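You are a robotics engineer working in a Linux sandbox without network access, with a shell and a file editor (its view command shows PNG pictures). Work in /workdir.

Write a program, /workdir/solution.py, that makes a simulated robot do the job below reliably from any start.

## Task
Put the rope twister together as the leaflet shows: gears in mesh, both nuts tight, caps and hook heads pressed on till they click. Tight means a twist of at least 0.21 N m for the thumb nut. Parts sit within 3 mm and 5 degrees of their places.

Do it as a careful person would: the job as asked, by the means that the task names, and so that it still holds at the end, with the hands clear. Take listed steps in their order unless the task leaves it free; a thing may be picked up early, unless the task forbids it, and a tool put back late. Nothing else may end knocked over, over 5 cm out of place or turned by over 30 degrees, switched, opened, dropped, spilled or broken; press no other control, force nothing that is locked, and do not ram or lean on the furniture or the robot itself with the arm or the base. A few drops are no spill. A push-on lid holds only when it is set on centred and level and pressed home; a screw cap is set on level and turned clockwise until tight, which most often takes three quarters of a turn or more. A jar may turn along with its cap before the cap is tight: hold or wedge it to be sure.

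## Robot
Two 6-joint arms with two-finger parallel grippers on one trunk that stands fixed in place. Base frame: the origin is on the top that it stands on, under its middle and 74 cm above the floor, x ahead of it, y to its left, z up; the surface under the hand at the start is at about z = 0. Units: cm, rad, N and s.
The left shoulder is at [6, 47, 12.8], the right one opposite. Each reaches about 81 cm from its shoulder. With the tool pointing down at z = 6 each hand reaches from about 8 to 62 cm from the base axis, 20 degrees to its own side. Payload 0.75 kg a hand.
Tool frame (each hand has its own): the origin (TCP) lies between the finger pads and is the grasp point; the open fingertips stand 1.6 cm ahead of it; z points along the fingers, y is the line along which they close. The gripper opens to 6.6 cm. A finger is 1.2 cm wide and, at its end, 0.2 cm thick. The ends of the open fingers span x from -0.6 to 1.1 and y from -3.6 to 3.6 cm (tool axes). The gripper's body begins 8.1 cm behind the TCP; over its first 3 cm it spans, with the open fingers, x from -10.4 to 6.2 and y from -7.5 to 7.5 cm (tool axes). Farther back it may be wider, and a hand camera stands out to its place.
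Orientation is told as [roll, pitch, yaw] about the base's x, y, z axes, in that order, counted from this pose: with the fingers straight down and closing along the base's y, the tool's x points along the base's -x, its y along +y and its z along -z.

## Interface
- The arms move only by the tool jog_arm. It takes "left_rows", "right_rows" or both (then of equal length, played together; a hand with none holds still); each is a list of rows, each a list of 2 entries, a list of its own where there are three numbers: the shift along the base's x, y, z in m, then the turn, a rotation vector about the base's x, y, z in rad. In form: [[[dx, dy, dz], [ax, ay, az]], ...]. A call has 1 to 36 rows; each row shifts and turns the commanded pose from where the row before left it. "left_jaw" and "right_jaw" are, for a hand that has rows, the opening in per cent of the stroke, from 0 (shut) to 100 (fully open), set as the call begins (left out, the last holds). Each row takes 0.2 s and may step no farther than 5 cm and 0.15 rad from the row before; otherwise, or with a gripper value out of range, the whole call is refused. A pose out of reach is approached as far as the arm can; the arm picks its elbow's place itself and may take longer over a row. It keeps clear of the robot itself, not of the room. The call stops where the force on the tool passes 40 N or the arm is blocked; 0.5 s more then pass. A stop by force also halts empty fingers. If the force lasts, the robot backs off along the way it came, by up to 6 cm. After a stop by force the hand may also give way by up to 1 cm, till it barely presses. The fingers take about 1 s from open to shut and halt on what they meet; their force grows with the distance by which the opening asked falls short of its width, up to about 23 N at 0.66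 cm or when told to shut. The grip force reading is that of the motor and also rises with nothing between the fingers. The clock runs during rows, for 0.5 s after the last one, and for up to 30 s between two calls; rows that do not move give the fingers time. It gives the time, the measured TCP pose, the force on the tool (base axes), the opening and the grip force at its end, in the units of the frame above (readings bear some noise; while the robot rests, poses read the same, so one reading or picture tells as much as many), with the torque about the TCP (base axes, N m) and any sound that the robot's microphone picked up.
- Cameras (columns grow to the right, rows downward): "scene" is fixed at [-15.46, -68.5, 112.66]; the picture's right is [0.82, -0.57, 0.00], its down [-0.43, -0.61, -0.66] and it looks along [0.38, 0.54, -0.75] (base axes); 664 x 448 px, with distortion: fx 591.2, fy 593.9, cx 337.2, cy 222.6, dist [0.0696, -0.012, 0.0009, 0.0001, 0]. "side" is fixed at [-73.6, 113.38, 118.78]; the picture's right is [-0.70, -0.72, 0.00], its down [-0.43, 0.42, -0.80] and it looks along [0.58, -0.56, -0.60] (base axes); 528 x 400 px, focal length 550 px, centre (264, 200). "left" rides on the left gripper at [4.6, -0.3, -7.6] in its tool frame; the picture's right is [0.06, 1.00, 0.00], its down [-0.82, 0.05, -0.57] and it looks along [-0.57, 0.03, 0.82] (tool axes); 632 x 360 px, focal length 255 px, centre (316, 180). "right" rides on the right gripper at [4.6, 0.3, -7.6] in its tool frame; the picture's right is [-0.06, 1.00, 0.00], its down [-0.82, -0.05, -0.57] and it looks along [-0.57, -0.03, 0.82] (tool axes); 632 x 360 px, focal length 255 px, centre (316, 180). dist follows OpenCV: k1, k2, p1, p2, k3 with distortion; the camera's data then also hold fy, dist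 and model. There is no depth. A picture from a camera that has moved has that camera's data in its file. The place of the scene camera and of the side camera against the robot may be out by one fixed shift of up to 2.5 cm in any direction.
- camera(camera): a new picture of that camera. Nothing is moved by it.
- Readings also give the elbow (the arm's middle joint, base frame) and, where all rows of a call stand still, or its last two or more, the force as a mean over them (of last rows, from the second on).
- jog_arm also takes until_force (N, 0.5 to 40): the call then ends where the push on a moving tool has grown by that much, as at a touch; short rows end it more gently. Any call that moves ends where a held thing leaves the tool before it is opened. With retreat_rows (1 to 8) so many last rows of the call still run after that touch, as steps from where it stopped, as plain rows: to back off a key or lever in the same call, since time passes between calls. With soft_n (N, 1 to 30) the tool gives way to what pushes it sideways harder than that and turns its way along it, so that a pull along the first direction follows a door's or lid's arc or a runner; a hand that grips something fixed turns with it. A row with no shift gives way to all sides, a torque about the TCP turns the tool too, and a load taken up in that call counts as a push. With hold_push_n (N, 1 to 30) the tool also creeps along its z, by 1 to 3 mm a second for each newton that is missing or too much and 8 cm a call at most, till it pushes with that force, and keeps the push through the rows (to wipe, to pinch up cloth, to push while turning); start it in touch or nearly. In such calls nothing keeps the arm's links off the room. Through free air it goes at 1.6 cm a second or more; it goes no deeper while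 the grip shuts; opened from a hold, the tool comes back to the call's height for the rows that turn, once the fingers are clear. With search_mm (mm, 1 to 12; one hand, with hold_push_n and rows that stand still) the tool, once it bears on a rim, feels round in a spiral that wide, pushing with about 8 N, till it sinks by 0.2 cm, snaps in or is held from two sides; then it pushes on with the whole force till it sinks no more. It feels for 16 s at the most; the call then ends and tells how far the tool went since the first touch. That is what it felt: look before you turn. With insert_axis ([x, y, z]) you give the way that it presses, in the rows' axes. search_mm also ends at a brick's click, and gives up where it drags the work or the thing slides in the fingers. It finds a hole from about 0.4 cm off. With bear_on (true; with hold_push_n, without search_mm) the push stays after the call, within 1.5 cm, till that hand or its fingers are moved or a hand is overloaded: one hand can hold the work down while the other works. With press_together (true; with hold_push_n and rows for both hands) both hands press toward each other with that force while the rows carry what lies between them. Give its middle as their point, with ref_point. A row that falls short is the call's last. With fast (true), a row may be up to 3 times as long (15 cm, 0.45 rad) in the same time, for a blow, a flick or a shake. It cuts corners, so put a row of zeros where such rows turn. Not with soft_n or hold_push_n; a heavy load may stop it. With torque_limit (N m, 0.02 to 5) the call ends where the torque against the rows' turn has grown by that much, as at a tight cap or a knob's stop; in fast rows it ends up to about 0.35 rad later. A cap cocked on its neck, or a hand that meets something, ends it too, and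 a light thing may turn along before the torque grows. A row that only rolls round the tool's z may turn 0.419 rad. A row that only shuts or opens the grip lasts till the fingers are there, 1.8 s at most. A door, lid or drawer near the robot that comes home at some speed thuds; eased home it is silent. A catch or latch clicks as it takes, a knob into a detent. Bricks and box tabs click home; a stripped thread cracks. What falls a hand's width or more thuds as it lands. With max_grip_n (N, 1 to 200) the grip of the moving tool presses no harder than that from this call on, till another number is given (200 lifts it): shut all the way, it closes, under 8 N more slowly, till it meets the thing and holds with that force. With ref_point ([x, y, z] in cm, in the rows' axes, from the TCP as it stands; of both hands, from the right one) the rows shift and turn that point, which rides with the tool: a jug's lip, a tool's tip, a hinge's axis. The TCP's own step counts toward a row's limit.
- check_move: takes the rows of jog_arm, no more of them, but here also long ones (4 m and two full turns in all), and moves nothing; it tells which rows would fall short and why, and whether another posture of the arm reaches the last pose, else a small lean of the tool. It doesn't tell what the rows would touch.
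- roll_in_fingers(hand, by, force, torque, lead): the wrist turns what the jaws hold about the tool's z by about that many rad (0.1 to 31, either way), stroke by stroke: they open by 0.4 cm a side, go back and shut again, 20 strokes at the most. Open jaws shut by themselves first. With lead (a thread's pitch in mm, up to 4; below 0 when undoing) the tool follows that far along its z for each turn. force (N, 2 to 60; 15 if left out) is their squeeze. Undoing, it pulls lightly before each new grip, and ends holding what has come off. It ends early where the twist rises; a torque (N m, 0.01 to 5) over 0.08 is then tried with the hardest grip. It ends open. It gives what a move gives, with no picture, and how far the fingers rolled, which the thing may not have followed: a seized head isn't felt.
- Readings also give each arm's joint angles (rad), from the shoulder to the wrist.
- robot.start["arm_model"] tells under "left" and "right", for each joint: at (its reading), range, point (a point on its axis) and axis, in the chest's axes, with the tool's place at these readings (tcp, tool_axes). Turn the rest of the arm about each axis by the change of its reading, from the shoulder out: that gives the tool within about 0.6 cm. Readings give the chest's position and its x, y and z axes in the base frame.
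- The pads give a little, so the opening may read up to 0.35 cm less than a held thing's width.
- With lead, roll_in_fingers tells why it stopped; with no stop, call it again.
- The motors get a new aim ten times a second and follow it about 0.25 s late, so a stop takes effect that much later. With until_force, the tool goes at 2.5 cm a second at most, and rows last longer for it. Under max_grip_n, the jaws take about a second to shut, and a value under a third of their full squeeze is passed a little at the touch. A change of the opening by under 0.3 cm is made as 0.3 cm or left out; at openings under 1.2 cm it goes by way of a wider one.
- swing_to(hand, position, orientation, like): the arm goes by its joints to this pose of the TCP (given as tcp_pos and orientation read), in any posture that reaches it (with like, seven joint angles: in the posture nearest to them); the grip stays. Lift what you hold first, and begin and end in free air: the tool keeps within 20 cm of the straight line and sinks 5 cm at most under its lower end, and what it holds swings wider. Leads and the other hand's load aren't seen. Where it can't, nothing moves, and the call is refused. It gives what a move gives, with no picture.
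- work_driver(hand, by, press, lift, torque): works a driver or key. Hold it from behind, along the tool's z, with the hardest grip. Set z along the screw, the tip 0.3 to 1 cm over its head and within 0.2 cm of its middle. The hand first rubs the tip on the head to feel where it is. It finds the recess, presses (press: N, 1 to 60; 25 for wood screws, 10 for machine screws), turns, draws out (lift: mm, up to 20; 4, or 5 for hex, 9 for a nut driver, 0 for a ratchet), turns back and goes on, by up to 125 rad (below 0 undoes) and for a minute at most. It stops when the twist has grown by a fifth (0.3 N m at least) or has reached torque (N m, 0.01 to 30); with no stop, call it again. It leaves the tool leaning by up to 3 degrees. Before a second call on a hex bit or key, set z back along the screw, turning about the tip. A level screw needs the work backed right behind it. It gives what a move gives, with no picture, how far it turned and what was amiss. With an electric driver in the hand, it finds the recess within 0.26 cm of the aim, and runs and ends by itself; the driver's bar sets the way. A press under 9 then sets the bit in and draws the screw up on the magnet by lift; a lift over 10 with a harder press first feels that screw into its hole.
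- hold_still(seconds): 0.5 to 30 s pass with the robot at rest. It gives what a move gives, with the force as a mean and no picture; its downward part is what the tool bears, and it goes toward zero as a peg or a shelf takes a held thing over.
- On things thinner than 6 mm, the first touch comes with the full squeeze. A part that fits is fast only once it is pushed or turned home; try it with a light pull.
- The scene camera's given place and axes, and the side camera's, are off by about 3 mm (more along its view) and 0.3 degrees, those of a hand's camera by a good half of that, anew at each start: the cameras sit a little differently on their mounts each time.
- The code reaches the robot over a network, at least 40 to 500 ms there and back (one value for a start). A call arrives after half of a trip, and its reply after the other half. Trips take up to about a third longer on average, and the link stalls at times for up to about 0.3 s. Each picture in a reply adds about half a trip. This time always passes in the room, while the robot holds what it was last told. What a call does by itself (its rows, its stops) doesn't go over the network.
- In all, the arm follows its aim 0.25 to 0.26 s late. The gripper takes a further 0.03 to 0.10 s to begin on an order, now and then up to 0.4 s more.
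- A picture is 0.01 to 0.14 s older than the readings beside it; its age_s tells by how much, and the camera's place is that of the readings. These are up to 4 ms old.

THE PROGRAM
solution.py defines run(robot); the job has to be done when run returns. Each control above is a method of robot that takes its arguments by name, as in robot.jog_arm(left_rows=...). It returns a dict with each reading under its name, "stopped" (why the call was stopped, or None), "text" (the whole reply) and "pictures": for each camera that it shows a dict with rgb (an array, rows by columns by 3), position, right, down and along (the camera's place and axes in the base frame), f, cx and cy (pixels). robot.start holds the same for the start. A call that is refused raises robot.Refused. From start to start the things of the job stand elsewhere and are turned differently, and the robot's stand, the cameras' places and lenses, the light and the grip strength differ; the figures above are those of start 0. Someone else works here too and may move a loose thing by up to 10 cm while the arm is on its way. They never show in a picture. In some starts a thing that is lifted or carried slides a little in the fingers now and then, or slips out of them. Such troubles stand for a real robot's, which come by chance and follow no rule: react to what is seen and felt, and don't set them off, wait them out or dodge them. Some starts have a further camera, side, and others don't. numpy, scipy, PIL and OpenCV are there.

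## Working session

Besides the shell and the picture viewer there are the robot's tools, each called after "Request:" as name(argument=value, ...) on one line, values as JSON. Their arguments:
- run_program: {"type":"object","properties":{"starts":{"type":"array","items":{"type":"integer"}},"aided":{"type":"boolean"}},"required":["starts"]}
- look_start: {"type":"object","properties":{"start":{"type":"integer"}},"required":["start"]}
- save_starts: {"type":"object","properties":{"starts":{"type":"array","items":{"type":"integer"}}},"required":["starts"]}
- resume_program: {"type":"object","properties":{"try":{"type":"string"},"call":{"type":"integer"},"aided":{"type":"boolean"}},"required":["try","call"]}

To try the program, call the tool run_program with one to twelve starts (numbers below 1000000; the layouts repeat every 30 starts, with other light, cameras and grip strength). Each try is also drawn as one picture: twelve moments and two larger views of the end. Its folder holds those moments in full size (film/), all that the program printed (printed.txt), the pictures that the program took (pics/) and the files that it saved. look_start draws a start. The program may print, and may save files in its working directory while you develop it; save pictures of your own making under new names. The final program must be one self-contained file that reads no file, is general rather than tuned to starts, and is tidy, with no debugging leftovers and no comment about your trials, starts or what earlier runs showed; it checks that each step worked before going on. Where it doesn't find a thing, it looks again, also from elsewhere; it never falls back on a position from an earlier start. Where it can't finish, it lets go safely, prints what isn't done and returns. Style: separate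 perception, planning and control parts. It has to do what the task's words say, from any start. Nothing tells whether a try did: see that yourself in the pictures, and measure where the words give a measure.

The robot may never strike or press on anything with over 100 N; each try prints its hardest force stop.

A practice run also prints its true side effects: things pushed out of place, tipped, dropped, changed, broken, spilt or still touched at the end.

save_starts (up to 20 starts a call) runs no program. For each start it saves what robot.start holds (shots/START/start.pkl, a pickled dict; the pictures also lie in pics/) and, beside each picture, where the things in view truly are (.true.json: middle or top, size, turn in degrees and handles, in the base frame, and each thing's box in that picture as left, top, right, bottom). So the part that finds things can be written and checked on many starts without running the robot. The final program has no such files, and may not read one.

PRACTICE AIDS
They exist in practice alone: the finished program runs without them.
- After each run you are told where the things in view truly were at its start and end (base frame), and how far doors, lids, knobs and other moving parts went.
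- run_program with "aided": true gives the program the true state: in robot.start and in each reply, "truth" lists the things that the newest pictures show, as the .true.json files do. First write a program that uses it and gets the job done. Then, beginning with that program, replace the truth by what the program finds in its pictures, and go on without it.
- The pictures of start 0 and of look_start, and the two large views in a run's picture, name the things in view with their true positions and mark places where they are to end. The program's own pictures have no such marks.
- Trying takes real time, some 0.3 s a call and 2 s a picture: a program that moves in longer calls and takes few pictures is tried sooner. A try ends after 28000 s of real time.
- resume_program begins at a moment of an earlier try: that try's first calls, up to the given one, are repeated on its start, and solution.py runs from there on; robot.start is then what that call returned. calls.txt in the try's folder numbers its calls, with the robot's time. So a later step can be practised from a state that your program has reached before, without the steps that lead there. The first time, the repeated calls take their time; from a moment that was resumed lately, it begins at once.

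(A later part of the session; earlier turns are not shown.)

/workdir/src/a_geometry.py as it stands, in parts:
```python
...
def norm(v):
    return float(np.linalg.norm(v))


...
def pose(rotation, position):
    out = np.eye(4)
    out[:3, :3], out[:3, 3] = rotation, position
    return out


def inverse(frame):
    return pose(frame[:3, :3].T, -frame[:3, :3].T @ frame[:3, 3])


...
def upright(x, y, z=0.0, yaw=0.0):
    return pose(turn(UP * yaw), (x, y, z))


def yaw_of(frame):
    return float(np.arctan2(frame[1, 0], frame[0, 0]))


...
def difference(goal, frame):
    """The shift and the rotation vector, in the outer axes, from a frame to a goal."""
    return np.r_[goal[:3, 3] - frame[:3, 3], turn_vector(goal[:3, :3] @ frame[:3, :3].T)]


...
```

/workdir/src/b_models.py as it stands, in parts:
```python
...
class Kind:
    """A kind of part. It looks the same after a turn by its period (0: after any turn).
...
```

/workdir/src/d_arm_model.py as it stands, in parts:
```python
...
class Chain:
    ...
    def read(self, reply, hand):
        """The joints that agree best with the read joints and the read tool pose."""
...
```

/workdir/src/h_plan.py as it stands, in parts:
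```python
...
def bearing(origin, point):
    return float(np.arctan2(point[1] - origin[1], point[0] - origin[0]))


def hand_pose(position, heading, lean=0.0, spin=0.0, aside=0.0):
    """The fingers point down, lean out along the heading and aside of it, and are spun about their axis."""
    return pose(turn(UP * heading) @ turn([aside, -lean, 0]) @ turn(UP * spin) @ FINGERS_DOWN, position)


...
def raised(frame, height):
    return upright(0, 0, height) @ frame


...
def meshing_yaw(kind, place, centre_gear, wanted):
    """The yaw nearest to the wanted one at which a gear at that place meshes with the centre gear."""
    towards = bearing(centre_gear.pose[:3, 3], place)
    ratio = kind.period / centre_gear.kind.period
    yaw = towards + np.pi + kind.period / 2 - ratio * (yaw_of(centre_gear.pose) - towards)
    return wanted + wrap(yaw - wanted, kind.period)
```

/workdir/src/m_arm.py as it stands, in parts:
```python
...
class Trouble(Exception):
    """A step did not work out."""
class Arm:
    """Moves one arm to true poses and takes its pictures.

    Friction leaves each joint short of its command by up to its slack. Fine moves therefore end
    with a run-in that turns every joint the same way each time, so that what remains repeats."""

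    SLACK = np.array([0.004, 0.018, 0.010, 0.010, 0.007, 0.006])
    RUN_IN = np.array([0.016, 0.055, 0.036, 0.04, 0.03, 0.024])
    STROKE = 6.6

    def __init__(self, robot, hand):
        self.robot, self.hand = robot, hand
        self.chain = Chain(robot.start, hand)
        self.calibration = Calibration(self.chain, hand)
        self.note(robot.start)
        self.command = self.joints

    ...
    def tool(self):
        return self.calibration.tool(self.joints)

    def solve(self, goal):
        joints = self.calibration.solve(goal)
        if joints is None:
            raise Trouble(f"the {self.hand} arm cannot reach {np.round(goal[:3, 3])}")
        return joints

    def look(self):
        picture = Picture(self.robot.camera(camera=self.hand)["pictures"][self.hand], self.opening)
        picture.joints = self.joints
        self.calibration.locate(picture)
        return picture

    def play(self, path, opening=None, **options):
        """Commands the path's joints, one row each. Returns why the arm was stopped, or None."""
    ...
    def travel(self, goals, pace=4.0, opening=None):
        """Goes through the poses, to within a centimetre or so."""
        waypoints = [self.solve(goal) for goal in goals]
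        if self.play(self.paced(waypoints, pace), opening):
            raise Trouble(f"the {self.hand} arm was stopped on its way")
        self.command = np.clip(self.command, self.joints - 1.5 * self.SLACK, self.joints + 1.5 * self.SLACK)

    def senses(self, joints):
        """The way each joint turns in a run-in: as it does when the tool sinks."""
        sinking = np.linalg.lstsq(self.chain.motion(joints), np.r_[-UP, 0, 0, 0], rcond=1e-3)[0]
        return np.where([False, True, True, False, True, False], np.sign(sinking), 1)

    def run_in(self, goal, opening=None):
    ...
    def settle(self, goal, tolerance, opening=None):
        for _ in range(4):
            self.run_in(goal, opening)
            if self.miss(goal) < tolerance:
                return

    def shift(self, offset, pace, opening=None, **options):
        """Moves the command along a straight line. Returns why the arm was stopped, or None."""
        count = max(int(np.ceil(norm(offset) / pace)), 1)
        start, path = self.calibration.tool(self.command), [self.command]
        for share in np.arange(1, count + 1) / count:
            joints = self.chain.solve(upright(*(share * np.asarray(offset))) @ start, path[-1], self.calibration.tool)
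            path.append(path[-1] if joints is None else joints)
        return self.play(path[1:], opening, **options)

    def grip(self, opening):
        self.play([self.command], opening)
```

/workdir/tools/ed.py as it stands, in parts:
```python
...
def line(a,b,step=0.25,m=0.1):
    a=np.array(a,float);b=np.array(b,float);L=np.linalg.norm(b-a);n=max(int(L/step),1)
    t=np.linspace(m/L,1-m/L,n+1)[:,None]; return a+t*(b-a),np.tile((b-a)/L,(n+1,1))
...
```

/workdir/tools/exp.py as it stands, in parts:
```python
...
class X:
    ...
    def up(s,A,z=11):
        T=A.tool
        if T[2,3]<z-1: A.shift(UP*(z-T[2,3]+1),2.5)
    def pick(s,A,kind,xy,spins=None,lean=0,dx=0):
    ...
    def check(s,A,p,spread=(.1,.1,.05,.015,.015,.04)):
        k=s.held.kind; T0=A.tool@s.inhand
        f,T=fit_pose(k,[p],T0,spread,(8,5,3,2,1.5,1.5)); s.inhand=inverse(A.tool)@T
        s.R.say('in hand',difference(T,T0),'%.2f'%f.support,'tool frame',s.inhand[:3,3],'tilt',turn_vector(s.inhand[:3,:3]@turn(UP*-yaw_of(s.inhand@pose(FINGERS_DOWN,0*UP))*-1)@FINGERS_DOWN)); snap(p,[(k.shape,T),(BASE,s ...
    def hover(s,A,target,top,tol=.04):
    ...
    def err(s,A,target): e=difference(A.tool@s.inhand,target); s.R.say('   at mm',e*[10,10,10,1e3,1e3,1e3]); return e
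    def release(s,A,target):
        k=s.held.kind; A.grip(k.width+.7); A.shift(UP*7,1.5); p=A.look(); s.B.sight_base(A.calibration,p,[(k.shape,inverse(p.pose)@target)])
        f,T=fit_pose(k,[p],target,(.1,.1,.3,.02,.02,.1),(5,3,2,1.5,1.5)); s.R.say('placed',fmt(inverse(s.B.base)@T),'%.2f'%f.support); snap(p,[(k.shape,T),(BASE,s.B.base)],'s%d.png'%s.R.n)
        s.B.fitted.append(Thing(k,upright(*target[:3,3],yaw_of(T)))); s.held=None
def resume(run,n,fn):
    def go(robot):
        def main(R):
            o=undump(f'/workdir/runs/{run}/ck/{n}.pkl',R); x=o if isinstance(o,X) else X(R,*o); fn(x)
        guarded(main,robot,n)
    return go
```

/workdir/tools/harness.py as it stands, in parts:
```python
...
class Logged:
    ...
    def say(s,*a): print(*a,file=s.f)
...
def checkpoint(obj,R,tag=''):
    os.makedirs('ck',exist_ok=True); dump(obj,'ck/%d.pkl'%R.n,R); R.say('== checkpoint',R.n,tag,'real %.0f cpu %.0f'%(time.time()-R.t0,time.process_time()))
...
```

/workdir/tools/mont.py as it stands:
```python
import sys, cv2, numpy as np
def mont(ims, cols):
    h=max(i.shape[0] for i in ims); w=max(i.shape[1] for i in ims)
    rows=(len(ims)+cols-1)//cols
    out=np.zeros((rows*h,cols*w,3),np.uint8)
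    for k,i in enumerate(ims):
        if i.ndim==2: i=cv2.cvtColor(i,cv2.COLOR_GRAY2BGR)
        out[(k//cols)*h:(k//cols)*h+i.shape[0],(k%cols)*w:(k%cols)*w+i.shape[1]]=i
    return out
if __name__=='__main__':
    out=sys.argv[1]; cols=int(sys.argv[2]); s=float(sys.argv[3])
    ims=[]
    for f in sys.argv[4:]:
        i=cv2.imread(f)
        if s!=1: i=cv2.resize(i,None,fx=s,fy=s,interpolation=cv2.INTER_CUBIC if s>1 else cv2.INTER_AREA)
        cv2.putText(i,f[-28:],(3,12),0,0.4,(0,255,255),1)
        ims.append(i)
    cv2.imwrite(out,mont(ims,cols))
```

```bash
cd /workdir && d=$(ls -d runs/* | tail -1); echo $d; cut -c1-220 $d/log.txt; tail -3 $d/calls.txt; python tools/mont.py tmp/m.png 2 0.75 $(ls -v $d/s*.png)
```

```text
runs/009_start0
# 68 t123 jog_ l 9 [ 15.01 -14.41 -15.07] {'left_jaw': 100.0} -> [42.47, 29.83, 11.07] F [-7.4, 3.5, -0.8] op 6.57  
found centre gear [41.79 28.92 -0.04] yaw 20.3 tilt 0.5 0.85
# 70 t124 jog_ l 3 [ 0.62 -0.84 -2.46] {'left_jaw': 63.64} -> [43.55, 28.78, 9.05] F [1.1, 0.6, 4.7] op 4.16  
# 71 t127 jog_ l 9 [-0.41 -0.18 -3.02]  -> [43.15, 28.6, 5.86] F [-2.0, 1.7, 2.6] op 4.16  
near [41.80 28.86 -0.02] yaw 20.0 tilt 0.3 0.77
# 73 t130 jog_ l 10 [ 0.31 -0.08 -2.63]  -> [43.48, 28.54, 3.4] F [2.3, -1.4, 3.2] op 4.16  
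miss [ 0.049 -0.058 -0.175  0.001  0.001  0.003]
both [41.81 28.87 -0.05] yaw 20.1 tilt 0.5 0.75
# 75 t132 jog_ l 1 [0. 0. 0.] {'left_jaw': 0.0} -> [43.45, 28.48, 3.33] F [-4.0, 2.4, 2.4] op 2.28  
moved by grip [-0.02  -0.063 -0.076 -0.    -0.     0.001]
# 76 t133 jog_ l 4 [-0.1   0.03  9.88]  -> [42.98, 28.61, 11.13] F [-0.5, 0.3, -5.4] op 2.28  
in hand [-0.054 -0.03   0.052  0.017  0.023  0.002] 0.77 tool frame [0.28  0.001 3.155] tilt [-0.008  0.026  0.   ]
# 78 t135 jog_ l 7 [ -8.45 -13.89   0.69]  -> [34.67, 14.91, 13.13] F [-5.4, 5.6, -3.0] op 2.28  
# 79 t138 jog_ l 9 [-0.45 -0.18 -2.95]  -> [34.57, 14.52, 10.92] F [0.6, -1.2, 3.3] op 2.28  
sight True [ 0.023  0.049 -0.059 -0.195  0.463 -0.123]
in hand [ 0.004 -0.001 -0.016 -0.    -0.002  0.001] 0.79 tool frame [0.277 0.003 3.171] tilt [-0.01   0.024  0.   ]
err mm [ 1.318  0.013  9.313  1.423 -0.787  2.93 ]
# 81 t141 jog_ l 10 [-0.14  0.02 -0.93]  -> [34.4, 14.54, 10.04] F [0.9, -2.3, 3.7] op 2.28  
sight True [-0.042  0.063  0.016 -0.272 -0.153 -0.034]
err mm [-0.422  0.246  0.474 -0.117 -1.334 -0.324]
# 83 t144 jog_ l 10 [ 0.05 -0.03 -0.05]  -> [34.43, 14.49, 9.99] F [1.9, -0.4, 2.5] op 2.28  
sight True [-0.025  0.026  0.057 -0.079 -0.181 -0.044]
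err mm [-0.242 -0.336  0.067 -2.579  0.468 -0.356]
# 85 t147 jog_ l 10 [ 0.02  0.03 -0.01]  -> [34.39, 14.51, 10.02] F [1.7, -2.3, 2.7] op 2.28  
sight True [-0.025  0.005  0.008 -0.146  0.221  0.021]
err mm [-0.66  -0.014  0.34   1.878  0.319  1.106]
# 87 t150 jog_ l 10 [ 0.07  0.   -0.03]  -> [34.58, 14.5, 9.93] F [1.6, -0.9, 2.1] op 2.28  
sight True [-0.01   0.041  0.026 -0.084 -0.101 -0.013]
err mm [ 1.294 -0.203 -0.398 -1.472  0.691 -3.863]
# 89 t153 jog_ l 10 [-0.13  0.02  0.04]  -> [34.41, 14.52, 9.93] F [2.3, -0.8, 3.0] op 2.28  
== checkpoint 89  real 23 cpu 2
# 90 t154 jog_ l 4 [ 0.01 -0.01 -1.  ]  -> [34.41, 14.51, 9.05] F [2.0, -1.0, 3.2] op 2.28  
   at mm [-0.455  0.001 39.683 -1.504  0.453  2.273]
# 91 t156 jog_ l 4 [ 0.01 -0.01 -1.  ]  -> [34.43, 14.48, 8.07] F [1.0, -0.7, 3.7] op 2.28  
   at mm [-0.314 -0.215 29.89  -2.581 -1.338 -0.367]
# 92 t157 jog_ l 4 [ 0.01 -0.01 -1.  ]  -> [34.44, 14.47, 7.14] F [2.1, -0.9, 4.7] op 2.28  
   at mm [-0.317 -0.28  20.608 -3.348 -0.931 -1.197]
# 93 t159 jog_ l 4 [ 0.01 -0.01 -1.  ]  -> [34.49, 14.46, 6.19] F [2.6, -1.7, 4.4] op 2.28  
   at mm [ 0.074 -0.371 11.18  -6.18  -3.852 -1.83 ]
# 94 t160 jog_ l 4 [ 0.01 -0.01 -1.01]  -> [34.48, 14.43, 5.29] F [1.1, -1.8, 7.1] op 2.28  
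   at mm [-0.128 -0.599  2.185 -7.882 -3.083 -1.261]
# 95 t161 jog_ l 1 [0. 0. 0.] {'left_jaw': 46.97} -> [34.4, 14.51, 4.99] F [1.1, -1.7, 3.6] op 3.08  
# 96 t163 jog_ l 5 [-0.06  0.06  7.03]  -> [34.04, 14.83, 9.86] F [-0.5, 0.9, -5.5] op 3.08  
placed [0.01 -0.03 0.17] yaw 86.2 tilt 0.4 0.84
== checkpoint 97  real 30 cpu 2
real 30 cpu 2
95 161.2 s jog_arm
96 162.9 s jog_arm
97 163.0 s camera
```

```bash
cd /workdir && cat > solution.py <<'E'
import sys; sys.path.insert(0,'/workdir/tools')
from exp import *
def main(x):
    L,B,R=x.L,x.B,x.R
    T=B.base@upright(0,0,0,0.7)@upright(0,0,0,-yaw_of(x.G@pose(FINGERS_DOWN,0*UP)))
    for off in [(.1,0),(0,.15),(-.2,0),(0,-.25),(.3,0)]:
        R.say('OFFSET',off)
        L.settle(upright(*off)@raised(T,4.9)@inverse(x.inhand),.06); x.err(L,T)
        L.shift(-UP*1.5,0.3); e=x.err(L,T)
        if e[2]>4: L.shift(-UP*1.2,0.3); e=x.err(L,T)
        if e[2]>4:
            L.play([L.command]*3,hold_push_n=8,search_mm=5); L.command=L.joints+L.senses(L.joints)*L.SLACK; x.err(L,T)
        L.shift(UP*5,1); x.check(L,L.look())
run=resume('009_start0',89,main)
E
cat > tools/last.sh <<'E'
#!/bin/bash
cd /workdir; d=$(ls -d runs/* | tail -1); echo $d; sed -E 's/ +/ /g; s/jog_ //' $d/log.txt | cut -c1-${1:-260}
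E
chmod +x tools/last.sh
```

```text
(no output)
```

Request:
resume_program(try="009_start0", call=89, aided=true)

```text
start 0: the program ran to its end; ended at 194 s after 24 calls; force stops 0; side effects: twist sun is still touched; picture: runs/010_start0/film.png
truly, at the start (base frame, cm): centre gear middle [43.3, 28.7, 1.7], turned -22.0 degrees; crank gear middle [15.3, -5.4, 3.2], turned 108.0 degrees; horseshoe plate middle [41.5, 44.6, 0.5], turned 70.0 degrees; small gear middle [14.5, 14.4, 2.0], turned -165.0 degrees; small gear middle [50.2, -22.9, 2.0], turned 91.0 degrees; small gear middle [47.1, -14.8, 2.0], turned -169.0 degrees; plate spacer middle [14.9, 22.3, 0.7], turned 126.0 degrees; plate spacer middle [22.6, 12.3, 0.7], turned -148.0 degrees; hook head middle [27.5, 36.1, 2.1], turned 37.0 degrees; hook head middle [28.6, -4.0, 2.1], turned 110.0 degrees; hook head middle [25.3, 30.3, 2.1], turned -17.0 degrees; thumb nut middle [21.5, 6.9, 0.9], turned -101.0 degrees; axle cap middle [16.9, -16.6, 0.8], turned 61.0 degrees; thumb nut middle [39.8, -10.7, 0.9], turned 122.0 degrees; axle cap middle [42.1, -18.8, 0.8], turned -101.0 degrees; rope twister leaflet middle [61.5, 10.7, 13.3], turned -90.0 degrees
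truly, at the end (base frame, cm): centre gear middle [34.3, 15.0, 9.5], turned -43.0 degrees; crank gear middle [15.3, -5.4, 3.2], turned 108.0 degrees; horseshoe plate middle [41.5, 44.6, 0.5], turned 70.0 degrees; small gear middle [14.5, 14.4, 2.0], turned -165.0 degrees; small gear middle [50.2, -22.9, 2.0], turned 91.0 degrees; small gear middle [47.1, -14.8, 2.0], turned -169.0 degrees; plate spacer middle [14.9, 22.3, 0.7], turned 126.0 degrees; plate spacer middle [22.6, 12.3, 0.7], turned -148.0 degrees; hook head middle [27.5, 36.1, 2.1], turned 37.0 degrees; hook head middle [28.6, -4.0, 2.1], turned 110.0 degrees; hook head middle [25.3, 30.3, 2.1], turned -17.0 degrees; thumb nut middle [21.5, 6.9, 0.9], turned -101.0 degrees; axle cap middle [16.9, -16.6, 0.8], turned 61.0 degrees; thumb nut middle [39.8, -10.7, 0.9], turned 122.0 degrees; axle cap middle [42.1, -18.8, 0.8], turned -101.0 degrees; guide bridge middle [31.5, -30.8, 1.1], turned -90.0 degrees
```

```bash
cd /workdir && tools/last.sh 400 | grep -v ' l 10 '
```

```text
runs/010_start0
OFFSET (0.1, 0)
 at mm [ 1.171 -0.341 49.959 -3.18 -0.479 1.698]
# 91 t157 l 5 [ 0.01 -0.01 -1.51] -> [34.52, 14.44, 8.59] F [0.4, -0.1, 2.2] op 2.28 
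 at mm [ 0.462 -0.609 35.099 -3.074 1.547 1.653]
# 92 t159 l 5 [-0.04 0.05 5.02] -> [34.25, 14.76, 11.44] F [0.4, 0.3, -5.8] op 2.28 
in hand [ 0.133 -0.152 -0.014 -0.055 -0.056 -0.001] 0.77 tool frame [0.075 0.001 3.181] tilt [-0.014 -0.054 0.001]
OFFSET (0, 0.15)
# 94 t162 l 9 [-0.06 0.1 -3.61] -> [34.47, 14.67, 10.0] F [1.5, -1.6, 2.2] op 2.28 
 at mm [-0.167 1.92 49.257 -0.626 1.137 -1.043]
# 95 t163 l 5 [ 0.01 -0.02 -1.51] -> [34.46, 14.48, 8.61] F [1.7, -2.8, 4.1] op 2.28 
 at mm [-0.16 -0.078 35.347 -6.995 -1.81 -0.825]
# 96 t165 l 5 [-0.04 0.06 5.01] -> [34.2, 14.83, 11.24] F [-0.1, -0.5, -5.8] op 2.28 
in hand [ 0.208 -0.246 -0.052 -0.123 -0.094 -0. ] 0.84 tool frame [-0.251 -0.007 3.2 ] tilt [-0.003 -0.208 0.011]
OFFSET (-0.2, 0)
 at mm [-2.445 0.131 48.377 2.018 0.172 -0.159]
# 100 t172 l 5 [ 0.01 -0.02 -1.5 ] -> [34.26, 14.27, 9.25] F [4.1, -3.0, 19.2] op 2.3 
 at mm [-2.325 -1.05 41.813 -5.787 -4.027 0.85 ]
# 101 t174 l 4 [ 0.01 -0.01 -1.2 ] -> [34.53, 14.26, 7.5] F [4.6, -3.2, 4.4] op 2.28 
 at mm [ 0.394 -0.791 24.304 -5.725 -10.169 1.937]
# 102 t175 l 5 [-0.02 0.06 5.01] -> [34.12, 14.62, 10.03] F [0.5, 0.4, -5.5] op 2.28 
in hand [ 0.088 -0.084 0.377 -0.059 -0.059 -0.016] 0.91 tool frame [-0.272 -0. 2.805] tilt [-0.01 -0.292 0.021]
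OFFSET (0, -0.25)
# 104 t178 l 9 [ 0.33 -0.38 -2.66] -> [34.61, 14.09, 9.47] F [-0.8, 0.7, 3.6] op 2.28 
 at mm [ 0.151 -2.704 48.512 -4.351 -1.718 4.311]
# 106 t182 l 5 [ 0. -0.02 -1.5 ] -> [34.79, 13.97, 8.57] F [4.9, -2.4, 7.0] op 2.28 
 at mm [ 2.318 -2.85 39.178 -4.277 -11.46 4.3 ]
# 107 t184 l 5 [-0.01 0.07 5.01] -> [34.41, 14.23, 11.35] F [-3.3, 2.5, -3.5] op 2.28 
in hand [-0.151 0.163 0.08 0.126 0.119 -0.022] 0.82 tool frame [-0.036 0.002 2.801] tilt [-0.009 -0.118 0.003]
OFFSET (0.3, 0)
# 109 t188 l 12 [ 0.17 0.38 -3.43] -> [34.86, 14.42, 9.69] F [-1.0, 1.0, 0.5] op 2.28 
 at mm [ 2.864 0.284 49.594 -0.162 -0.379 0.178]
# 111 t192 l 5 [ 0.01 -0.02 -1.5 ] -> [34.54, 14.39, 8.16] F [1.6, -1.3, 3.2] op 2.28 
 at mm [ 0.492 -0.325 34.775 -0.392 4.47 1.276]
# 112 t194 l 5 [-0.03 0.06 5.01] -> [34.34, 14.64, 10.83] F [-0.2, 0.0, -5.0] op 2.28 
in hand [-0.037 0.028 -0.002 0.016 0.023 0.002] 0.80 tool frame [ 0.009 -0.006 2.811] tilt [-0.003 -0.091 0.002]
real 31 cpu 1
```

```bash
cd /workdir
python - <<'E'
p='/workdir/src/m_arm.py'; s=open(p).read()
a=s.index("    def shift(self"); b=s.index("    def grip(self")
s=s[:a]+'''    def shift(self, offset, pace, opening=None, **options):
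        """Moves the command along a straight line. Returns why the arm was stopped, or None."""
        count = max(int(np.ceil(norm(offset) / pace)), 1)
        start, path = self.calibration.tool(self.command), [self.command]
        for share in np.arange(1, count + 1) / count:
            joints = self.chain.solve(upright(*(share * np.asarray(offset))) @ start, path[-1], self.calibration.tool)
            path.append(path[-1] if joints is None else joints)
        return self.play(path[1:], opening, **options)

    def rise(self, height, pace=1.2):
        """Goes straight up from where the tool is, first taking up the slack of the joints that reverse."""
        slack = -self.senses(self.joints) * self.SLACK * self.LIFTING
        start, path = self.tool, [self.joints]
        for step in np.linspace(0, height, int(height / pace) + 2)[1:]:
            joints = self.chain.solve(raised(start, step), path[-1], self.calibration.tool)
            path.append(path[-1] if joints is None else joints)
        if self.play([joints + slack for joints in path]):
            raise Trouble(f"the {self.hand} arm was stopped as it rose")

'''+s[b:]
s=s.replace("    STROKE = 6.6","    LIFTING = np.array([False, True, True, False, True, False])\n    STROKE = 6.6").replace("np.where([False, True, True, False, True, False],","np.where(self.LIFTING,")
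open(p,'w').write(s)
p='/workdir/tools/exp.py'; s=open(p).read()
s=s.replace("A.shift(UP*(z-T[2,3]+1),2.5)","A.rise(z-T[2,3],2)").replace("A.shift(UP*7,1.5)","t0=A.tool; A.rise(6); s.R.say('rise',difference(A.tool,t0))").replace("tol=.04","tol=.07")
s=s.replace("def resume(",'''    def spin(s): return yaw_of(s.G@pose(FINGERS_DOWN,0*UP))
    def setdown(s,A,xy):
        k=s.held.kind; T=upright(*xy,0,bearing(A.chain.shoulder,xy)-s.spin()); g=T@inverse(s.inhand)
        A.travel([raised(g,8)]); A.run_in(raised(g,2)); A.shift(-UP*((A.tool@s.inhand)[2,3]+.3),.4); s.err(A,T); A.grip(k.width+1.5); A.rise(6); s.held=None
    def park(s,A):
        s.up(A,14); A.travel([hand_pose([30,-36,22],0.4) if A.hand=='right' else hand_pose([28,40,22],-.2)])
    def seat(s,xy,z,heading): return s.B.base@upright(*xy,z,heading-s.spin())
def resume(''')
open(p,'w').write(s)
E
cat > solution.py <<'E'
import sys; sys.path.insert(0,'/workdir/tools')
from exp import *
def main(x):
    L,Q,B,R=x.L,x.Q,x.B,x.R
    x.park(L)
    for k,a,lean,b in [(SMALL_GEAR,(50,-22.5),.1,(22,-2)),(SMALL_GEAR,(47,-14.5),.45,(26,2)),(NUT,(39.5,-10.5),0,(32,-2)),(CAP,(42,-18.5),0,(14,3)),(CAP,(16.5,-16.5),0,(22,-7))]:
        x.pick(Q,k,a,lean=lean); x.setdown(Q,b)
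    x.park(Q); checkpoint(x,R)
    for a,c in zip([(22,-2),(26,2)],SHORT_PINS):
        x.pick(L,SMALL_GEAR,a); T=x.seat(c,.2,.7); T=upright(*T[:3,3],meshing_yaw(SMALL_GEAR,T[:3,3],B.fitted[0],yaw_of(T)))
        x.hover(L,T,1.0); L.shift(-UP*1.8,.3); x.err(L,T); x.release(L,T)
    checkpoint(x,R)
run=resume('009_start0',97,main)
E
```

```text
(no output)
```

Request:
resume_program(try="009_start0", call=97, aided=true)

```text
start 0: the program ran to its end; ended at 355 s after 122 calls; force stops 0; side effects: none; picture: runs/011_start0/film.png
truly, at the start (base frame, cm): centre gear middle [43.3, 28.7, 1.7], turned -22.0 degrees; crank gear middle [15.3, -5.4, 3.2], turned 108.0 degrees; horseshoe plate middle [41.5, 44.6, 0.5], turned 70.0 degrees; small gear middle [14.5, 14.4, 2.0], turned -165.0 degrees; small gear middle [50.2, -22.9, 2.0], turned 91.0 degrees; small gear middle [47.1, -14.8, 2.0], turned -169.0 degrees; plate spacer middle [14.9, 22.3, 0.7], turned 126.0 degrees; plate spacer middle [22.6, 12.3, 0.7], turned -148.0 degrees; hook head middle [27.5, 36.1, 2.1], turned 37.0 degrees; hook head middle [28.6, -4.0, 2.1], turned 110.0 degrees; hook head middle [25.3, 30.3, 2.1], turned -17.0 degrees; thumb nut middle [21.5, 6.9, 0.9], turned -101.0 degrees; axle cap middle [16.9, -16.6, 0.8], turned 61.0 degrees; thumb nut middle [39.8, -10.7, 0.9], turned 122.0 degrees; axle cap middle [42.1, -18.8, 0.8], turned -101.0 degrees; rope twister leaflet middle [61.5, 10.7, 13.3], turned -90.0 degrees
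truly, at the end (base frame, cm): centre gear middle [34.5, 14.7, 3.5], turned -44.0 degrees; crank gear middle [15.3, -5.4, 3.2], turned 108.0 degrees; horseshoe plate middle [41.5, 44.6, 0.5], turned 70.0 degrees; small gear middle [14.5, 14.4, 2.0], turned -165.0 degrees; small gear middle [39.0, 12.2, 3.8], turned 159.0 degrees; small gear middle [20.3, 4.4, 1.3], turned -71.0 degrees; plate spacer middle [14.9, 22.3, 0.7], turned 126.0 degrees; plate spacer middle [22.6, 12.3, 0.7], turned -148.0 degrees; hook head middle [27.5, 36.1, 2.1], turned 37.0 degrees; hook head middle [28.6, -4.0, 2.1], turned 110.0 degrees; hook head middle [25.3, 30.3, 2.1], turned -17.0 degrees; thumb nut middle [21.5, 6.9, 0.9], turned -101.0 degrees; axle cap middle [22.2, -6.5, 0.8], turned 57.0 degrees; thumb nut middle [32.4, -1.8, 0.9], turned 135.0 degrees; axle cap middle [14.5, 3.6, 0.8], turned -58.0 degrees; guide bridge middle [31.5, -30.8, 1.1], turned -90.0 degrees
```

```bash
cd /workdir && tools/last.sh 200 | grep -v '^#.* op [0-9.]* $'; d=$(ls -d runs/* | tail -1); python tools/mont.py tmp/m.png 4 0.38 $(ls -v $d/s*.png | tail -12)
```

```text
runs/011_start0
found small gear [50.62 -22.59 -0.14] yaw 2.7 tilt 0.2 0.91
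near [50.61 -22.58 -0.02] yaw 2.9 tilt 0.1 0.88
miss [ 0.072 0.065 0.003 -0.003 0.002 0.002]
both [50.61 -22.58 -0.02] yaw 2.8 tilt 0.1 0.57
moved by grip [-0.033 0.006 -0.081 0. 0.003 -0. ]
in hand [ 0.006 0.01 -0.04 -0.034 0.054 -0.046] 0.88 tool frame [ 0.333 -0.006 3.242] tilt [ 0.003 0.166 -0.006]
 at mm [-1.367 -1.436 -0.513 4.168 -0.664 2.067]
found small gear [47.20 -14.43 -0.05] yaw 12.9 tilt 0.2 0.86
near [47.21 -14.44 0.00] yaw 13.0 tilt 0.2 0.77
miss [0.012 0.009 0.042 0. 0.002 0.005]
both [47.18 -14.46 0.07] yaw 12.9 tilt 0.3 0.76
moved by grip [-0.039 -0.03 -0.096 -0.001 0.002 -0. ]
in hand [-0.117 -0.07 -0.008 -0.042 0.057 -0.005] 0.74 tool frame [1.104 0.027 3.046] tilt [-0.02 0.522 -0.056]
 at mm [ 0.978 5.62 17.013 40.064 -6.805 -1.896]
found thumb nut [39.72 -10.67 -0.20] yaw 52.4 tilt 0.1 0.94
near [39.69 -10.71 -0.14] yaw 52.4 tilt 0.2 0.83
miss [ 0.035 0.059 -0.012 -0.002 0.001 0.001]
both [39.71 -10.70 -0.21] yaw 52.4 tilt 0.5 0.86
moved by grip [-0.056 -0.039 -0.025 -0.001 0.002 -0. ]
in hand [-0.018 0.01 -0.043 0.003 0.032 0.002] 0.93 tool frame [0.148 0.013 2.178] tilt [-0.02 0.02 0. ]
 at mm [ 0.44 -0.033 -2.343 1.414 2.11 7.423]
found axle cap [42.26 -18.67 -0.16] yaw -0.3 tilt 0.0 0.79
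near [42.32 -18.75 -0.20] yaw -0.4 tilt 0.1 0.73
miss [ 0.022 0.03 -0.145 0.003 0.003 0.002]
both [42.28 -18.75 -0.19] yaw -0.4 tilt 0.2 0.76
moved by grip [-0.064 -0.02 -0.108 -0.001 0.002 -0. ]
in hand [ 0.042 0.018 -0.213 -0.047 0.046 -0. ] 0.91 tool frame [0.184 0.002 2.163] tilt [ 0.005 0.062 -0.001]
 at mm [-0.957 -1.734 -2.878 -0.173 5.586 0.308]
found axle cap [17.02 -17.39 -0.08] yaw -0.7 tilt 0.1 0.82
near [17.03 -17.41 -0.17] yaw -0.7 tilt 0.2 0.73
miss [ 0.057 0.039 -0.059 0.001 0.003 0.004]
both [17.01 -17.41 -0.08] yaw -0.7 tilt 0.3 0.67
moved by grip [-0.071 -0.037 -0.073 -0.003 0.001 0.002]
in hand [-0.05 0.086 -0.117 0.007 -0.004 -0. ] 0.73 tool frame [0.126 0.001 1.949] tilt [-0.002 -0.014 -0. ]
 at mm [-0.441 -0.25 -2.053 -6.848 2.973 -5.657]
== checkpoint 179 real 76 cpu 3
found small gear [21.88 -2.26 -0.07] yaw -1.4 tilt 0.5 0.91
near [21.86 -2.23 -0.04] yaw -1.4 tilt 0.3 0.93
miss [ 0.032 -0.094 0.141 -0.003 -0.003 -0.002]
both [21.87 -2.22 -0.00] yaw -1.4 tilt 0.5 0.83
moved by grip [-0.086 0.071 -0.28 0.001 0.001 0. ]
in hand [-0.075 -0.075 -0.116 -0.005 0.003 -0.009] 0.84 tool frame [ 0.047 -0.017 2.887] tilt [ 0.003 -0.012 0. ]
sight True [ 0.037 0.096 -0.035 -0.39 0.003 -0.086]
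in hand [-0.005 0.014 0.003 0.007 -0.002 0.004] 0.75 tool frame [ 0.06 -0.01 2.884] tilt [-0.004 -0.007 0. ]
err mm [-1.893 -0.413 11.898 5.666 -4.217 6.953]
sight True [ 0.018 0.073 -0.015 -0.218 -0.089 -0.072]
err mm [-0.622 0.081 0.497 -0.385 -0.18 -4.375]
 at mm [ 0.001 -0.332 -1.429 -2.354 -3.56 -5.819]
rise [ 0.195 0.081 5.754 0.016 0.003 -0.004]
placed [2.58 4.51 0.17] yaw 113.7 tilt 0.7 0.88
found small gear [26.17 2.33 1.50] yaw 38.7 tilt 0.2 0.91
near [26.07 2.43 1.83] yaw 38.5 tilt 0.1 0.93
miss [ 0.049 0.017 -0.049 0.005 0.003 0.003]
both [26.06 2.44 1.86] yaw 38.4 tilt 0.1 0.52
moved by grip [-0.161 0.1 -0.246 0.009 0.005 0.001]
in hand [ 0.169 0.159 0.013 -0.007 -0.005 0.083] 0.12 tool frame [0.212 0.378 2.992] tilt [-0.002 -0.014 -0. ]
sight True [ 0.142 -0.104 -0.02 -0.005 0.436 0.052]
in hand [ 0.008 -0.207 0.004 -0. -0.008 0.067] 0.20 tool frame [0.04 0.262 2.986] tilt [-0.008 -0.019 -0. ]
err mm [-1.264 -2.296 10.699 -1.079 -2.844 70.806]
sight True [ 0.113 -0.099 0.005 0.013 0.444 0.144]
err mm [ 0.491 0.17 1.004 -2.88 -0.77 -1.016]
 at mm [-0.597 -0.096 -2.125 -0.979 2.447 -0.306]
rise [ 0.139 0.106 6.043 0.009 -0. -0.002]
placed [-4.91 -0.23 0.40] yaw 149.0 tilt 4.0 0.20
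== checkpoint 219 real 112 cpu 6
real 112 cpu 6
```

```bash
cd /workdir && ls runs && ls runs/011_start0/ck && d=runs/011_start0 && python tools/mont.py tmp/m.png 4 0.38 $(ls -v $d/s*.png | tail -12)
```

```text
003_start0
004_start0
005_start0
006_start1
006_start4
006_start9
007_start9
008_start0
009_start0
010_start0
011_start0
179.pkl
219.pkl
```

View /workdir/tmp/m.png

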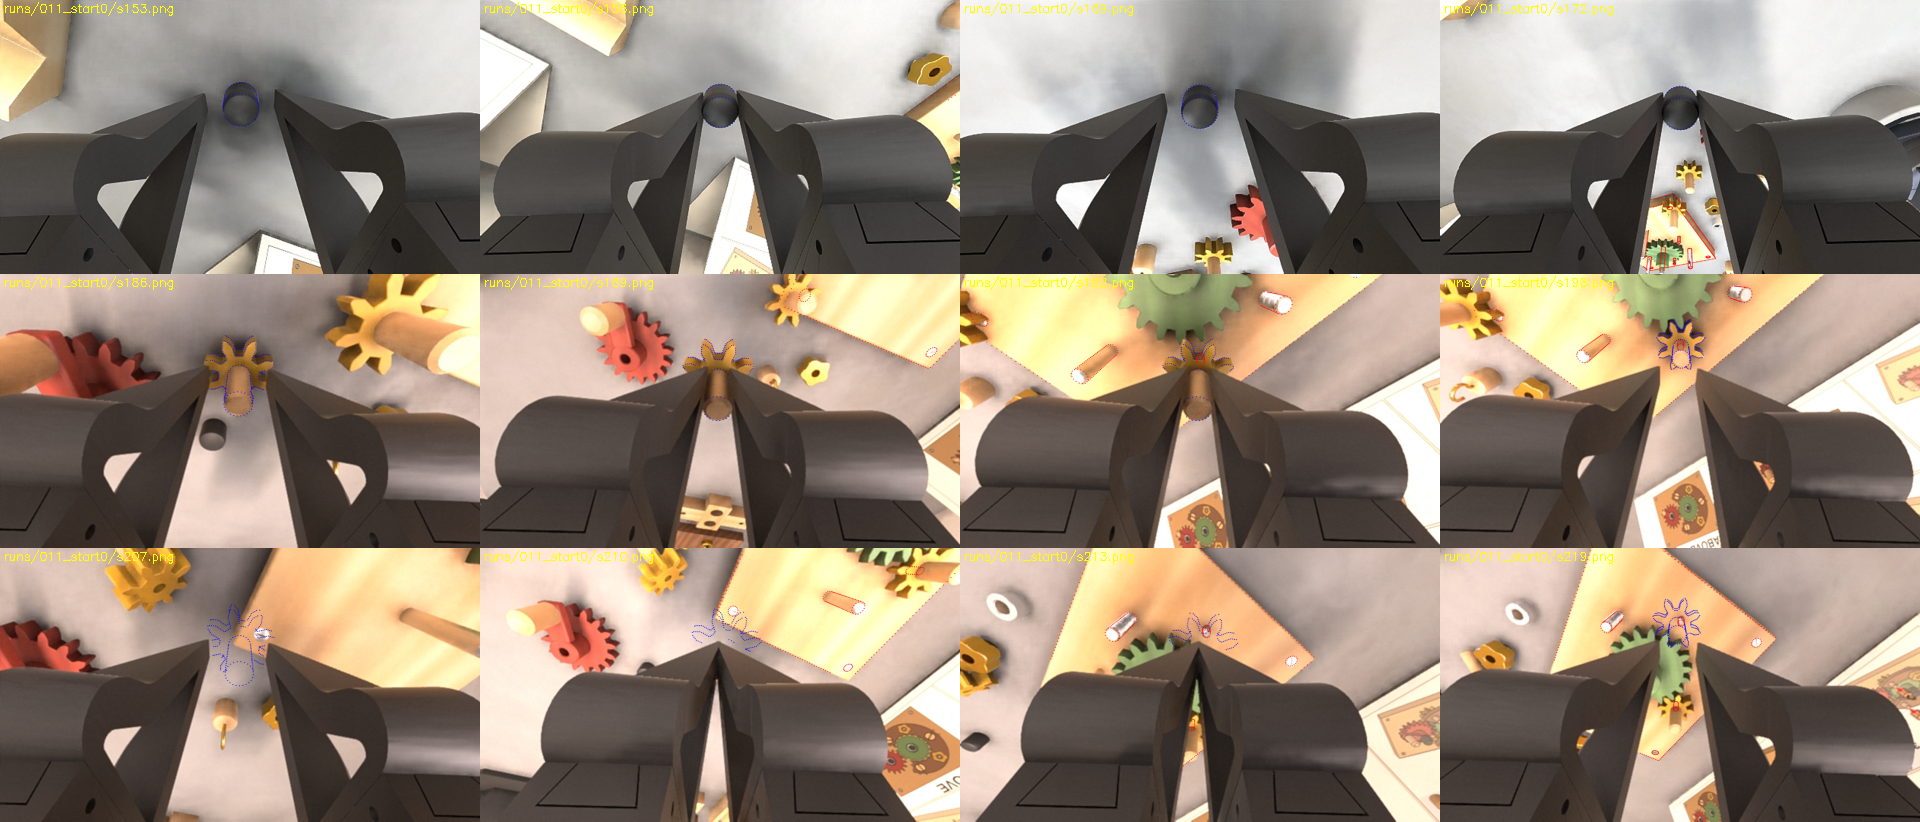

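```bash
cd /workdir && cat > solution.py <<'E'
import sys; sys.path.insert(0,'/workdir/tools')
from exp import *
def main(x):
    L,Q,B,R=x.L,x.Q,x.B,x.R
    x.park(L)
    for k,a,lean,b in [(SMALL_GEAR,(50,-22.5),.1,(22,-2)),(SMALL_GEAR,(47,-14.5),.45,(16,3)),(NUT,(39.5,-10.5),0,(32.5,-2.5)),(CAP,(42,-18.5),0,(13,8)),(CAP,(16.5,-16.5),0,(22.5,-7))]:
        x.pick(Q,k,a,lean=lean); x.setdown(Q,b)
    x.park(Q); checkpoint(x,R)
    for a,c in zip([(22,-2),(16,3),(13.8,14)],SHORT_PINS):
        x.pick(L,SMALL_GEAR,a); T=x.seat(c,.2,.7); T=upright(*T[:3,3],meshing_yaw(SMALL_GEAR,T[:3,3],B.fitted[0],yaw_of(T)))
        x.hover(L,T,1.0); L.shift(-UP*1.8,.3); x.err(L,T); x.release(L,T)
    checkpoint(x,R)
    x.pick(L,CRANK_GEAR,(14.5,-6),spins=[0]); T=x.seat(CRANK_AXLE,.2,0); T=upright(*T[:3,3],meshing_yaw(SMALL_GEAR,T[:3,3],B.fitted[0],0))
    k=Kind('x',1,None,2*np.pi/16,0,0); T=upright(*T[:3,3],meshing_yaw(k,T[:3,3],B.fitted[0],yaw_of(B.base)))
    x.hover(L,T,4.2); L.shift(-UP*1.5,.3); x.err(L,T); L.shift(-UP*3.6,.4); x.err(L,T); x.release(L,T); checkpoint(x,R)
    for a,c in zip([(14,22),(22,12)],STUDS):
        x.pick(L,SPACER,a); T=x.seat(c,0,np.arctan2(c[1],c[0])+np.pi)
        x.hover(L,T,3.3); L.shift(-UP*1.5,.3); x.err(L,T); L.shift(-UP*2.6,.4); x.err(L,T); x.release(L,T)
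    checkpoint(x,R)
run=resume('009_start0',97,main)
E
```

```text
(no output)
```

Request:
resume_program(try="009_start0", call=97, aided=true)

```text
start 0: the program ran to its end; ended at 311 s after 91 calls; force stops 1, the hardest at 44 N; side effects: none; picture: runs/012_start0/film.png
truly, at the start (base frame, cm): centre gear middle [43.3, 28.7, 1.7], turned -22.0 degrees; crank gear middle [15.3, -5.4, 3.2], turned 108.0 degrees; horseshoe plate middle [41.5, 44.6, 0.5], turned 70.0 degrees; small gear middle [14.5, 14.4, 2.0], turned -165.0 degrees; small gear middle [50.2, -22.9, 2.0], turned 91.0 degrees; small gear middle [47.1, -14.8, 2.0], turned -169.0 degrees; plate spacer middle [14.9, 22.3, 0.7], turned 126.0 degrees; plate spacer middle [22.6, 12.3, 0.7], turned -148.0 degrees; hook head middle [27.5, 36.1, 2.1], turned 37.0 degrees; hook head middle [28.6, -4.0, 2.1], turned 110.0 degrees; hook head middle [25.3, 30.3, 2.1], turned -17.0 degrees; thumb nut middle [21.5, 6.9, 0.9], turned -101.0 degrees; axle cap middle [16.9, -16.6, 0.8], turned 61.0 degrees; thumb nut middle [39.8, -10.7, 0.9], turned 122.0 degrees; axle cap middle [42.1, -18.8, 0.8], turned -101.0 degrees; rope twister leaflet middle [61.5, 10.7, 13.3], turned -90.0 degrees
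truly, at the end (base frame, cm): centre gear middle [34.5, 14.7, 3.5], turned -44.0 degrees; crank gear middle [15.3, -5.4, 3.2], turned 108.0 degrees; horseshoe plate middle [41.5, 44.6, 0.5], turned 70.0 degrees; small gear middle [14.5, 14.4, 2.0], turned -165.0 degrees; small gear middle [22.1, -1.7, 2.0], turned 132.0 degrees; small gear middle [16.4, 3.9, 2.0], turned -131.0 degrees; plate spacer middle [14.9, 22.3, 0.7], turned 126.0 degrees; plate spacer middle [22.6, 12.3, 0.7], turned -148.0 degrees; hook head middle [27.5, 36.1, 2.1], turned 37.0 degrees; hook head middle [28.6, -4.0, 2.1], turned 110.0 degrees; hook head middle [25.3, 30.3, 2.1], turned -17.0 degrees; thumb nut middle [21.5, 6.9, 0.9], turned -101.0 degrees; axle cap middle [22.7, -6.5, 0.8], turned 57.0 degrees; thumb nut middle [32.8, -2.4, 0.9], turned 135.0 degrees; axle cap middle [13.9, 8.5, 0.8], turned -56.0 degrees; guide bridge middle [31.5, -30.8, 1.1], turned -90.0 degrees
~~~~^^^^^^^^^
  File "/workdir/src/m_arm.py", line 107, in settle
    self.run_in(goal, opening)
    ~~~~~~~~~~~^^^^^^^^^^^^^^^
  File "/workdir/src/m_arm.py", line 98, in run_in
    raise Trouble(f"the {self.hand} arm was stopped near its goal")
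core.Trouble: the left arm was stopped near its goal
```

```bash
cd /workdir && tools/last.sh 200 | grep -v '^#.* op [0-9.]* $' | sed -n '/checkpoint/,$p' | grep -v '^sight\|^miss\|^near'; d=$(ls -d runs/* | tail -1); python tools/mont.py tmp/m.png 4 0.38 $(ls -v $d/s*.png | tail -16)
```

```text
== checkpoint 181 real 74 cpu 3
found small gear [21.76 -2.18 0.05] yaw -1.5 tilt 0.4 0.89
# 188 t311 l 9 [-0.93 0.35 -2.34] -> [23.04, -2.17, 6.04] F [-1.8, 5.7, 2.2] op 2.95 stopped in row 9 (left hand): the force on the tool passed its limit at 44 N (the readings are from after the stop)
Traceback (most recent call last):
 File "/workdir/tools/harness.py", line 48, in guarded
 try: fn(R)
 ~~^^^
 File "/workdir/tools/exp.py", line 52, in main
 o=undump(f'/workdir/runs/{run}/ck/{n}.pkl',R); x=o if isinstance(o,X) else X(R,*o); fn(x)
 ~~^^^
 File "solution.py", line 10, in main
 x.pick(L,SMALL_GEAR,a); T=x.seat(c,.2,.7); T=upright(*T[:3,3],meshing_yaw(SMALL_GEAR,T[:3,3],B.fitted[0],yaw_of(T)))
 ~~~~~~^^^^^^^^^^^^^^^^
 File "/workdir/tools/exp.py", line 18, in pick
 A.settle(T@G,0.1); R.say('miss',difference(T@G,A.tool)); p2=A.look()
 ~~~~~~~~^^^^^^^^^
 File "/workdir/src/m_arm.py", line 107, in settle
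 self.run_in(goal, opening)
 ~~~~~~~~~~~^^^^^^^^^^^^^^^
 File "/workdir/src/m_arm.py", line 98, in run_in
 raise Trouble(f"the {self.hand} arm was stopped near its goal")
core.Trouble: the left arm was stopped near its goal

real 81 cpu 3
```

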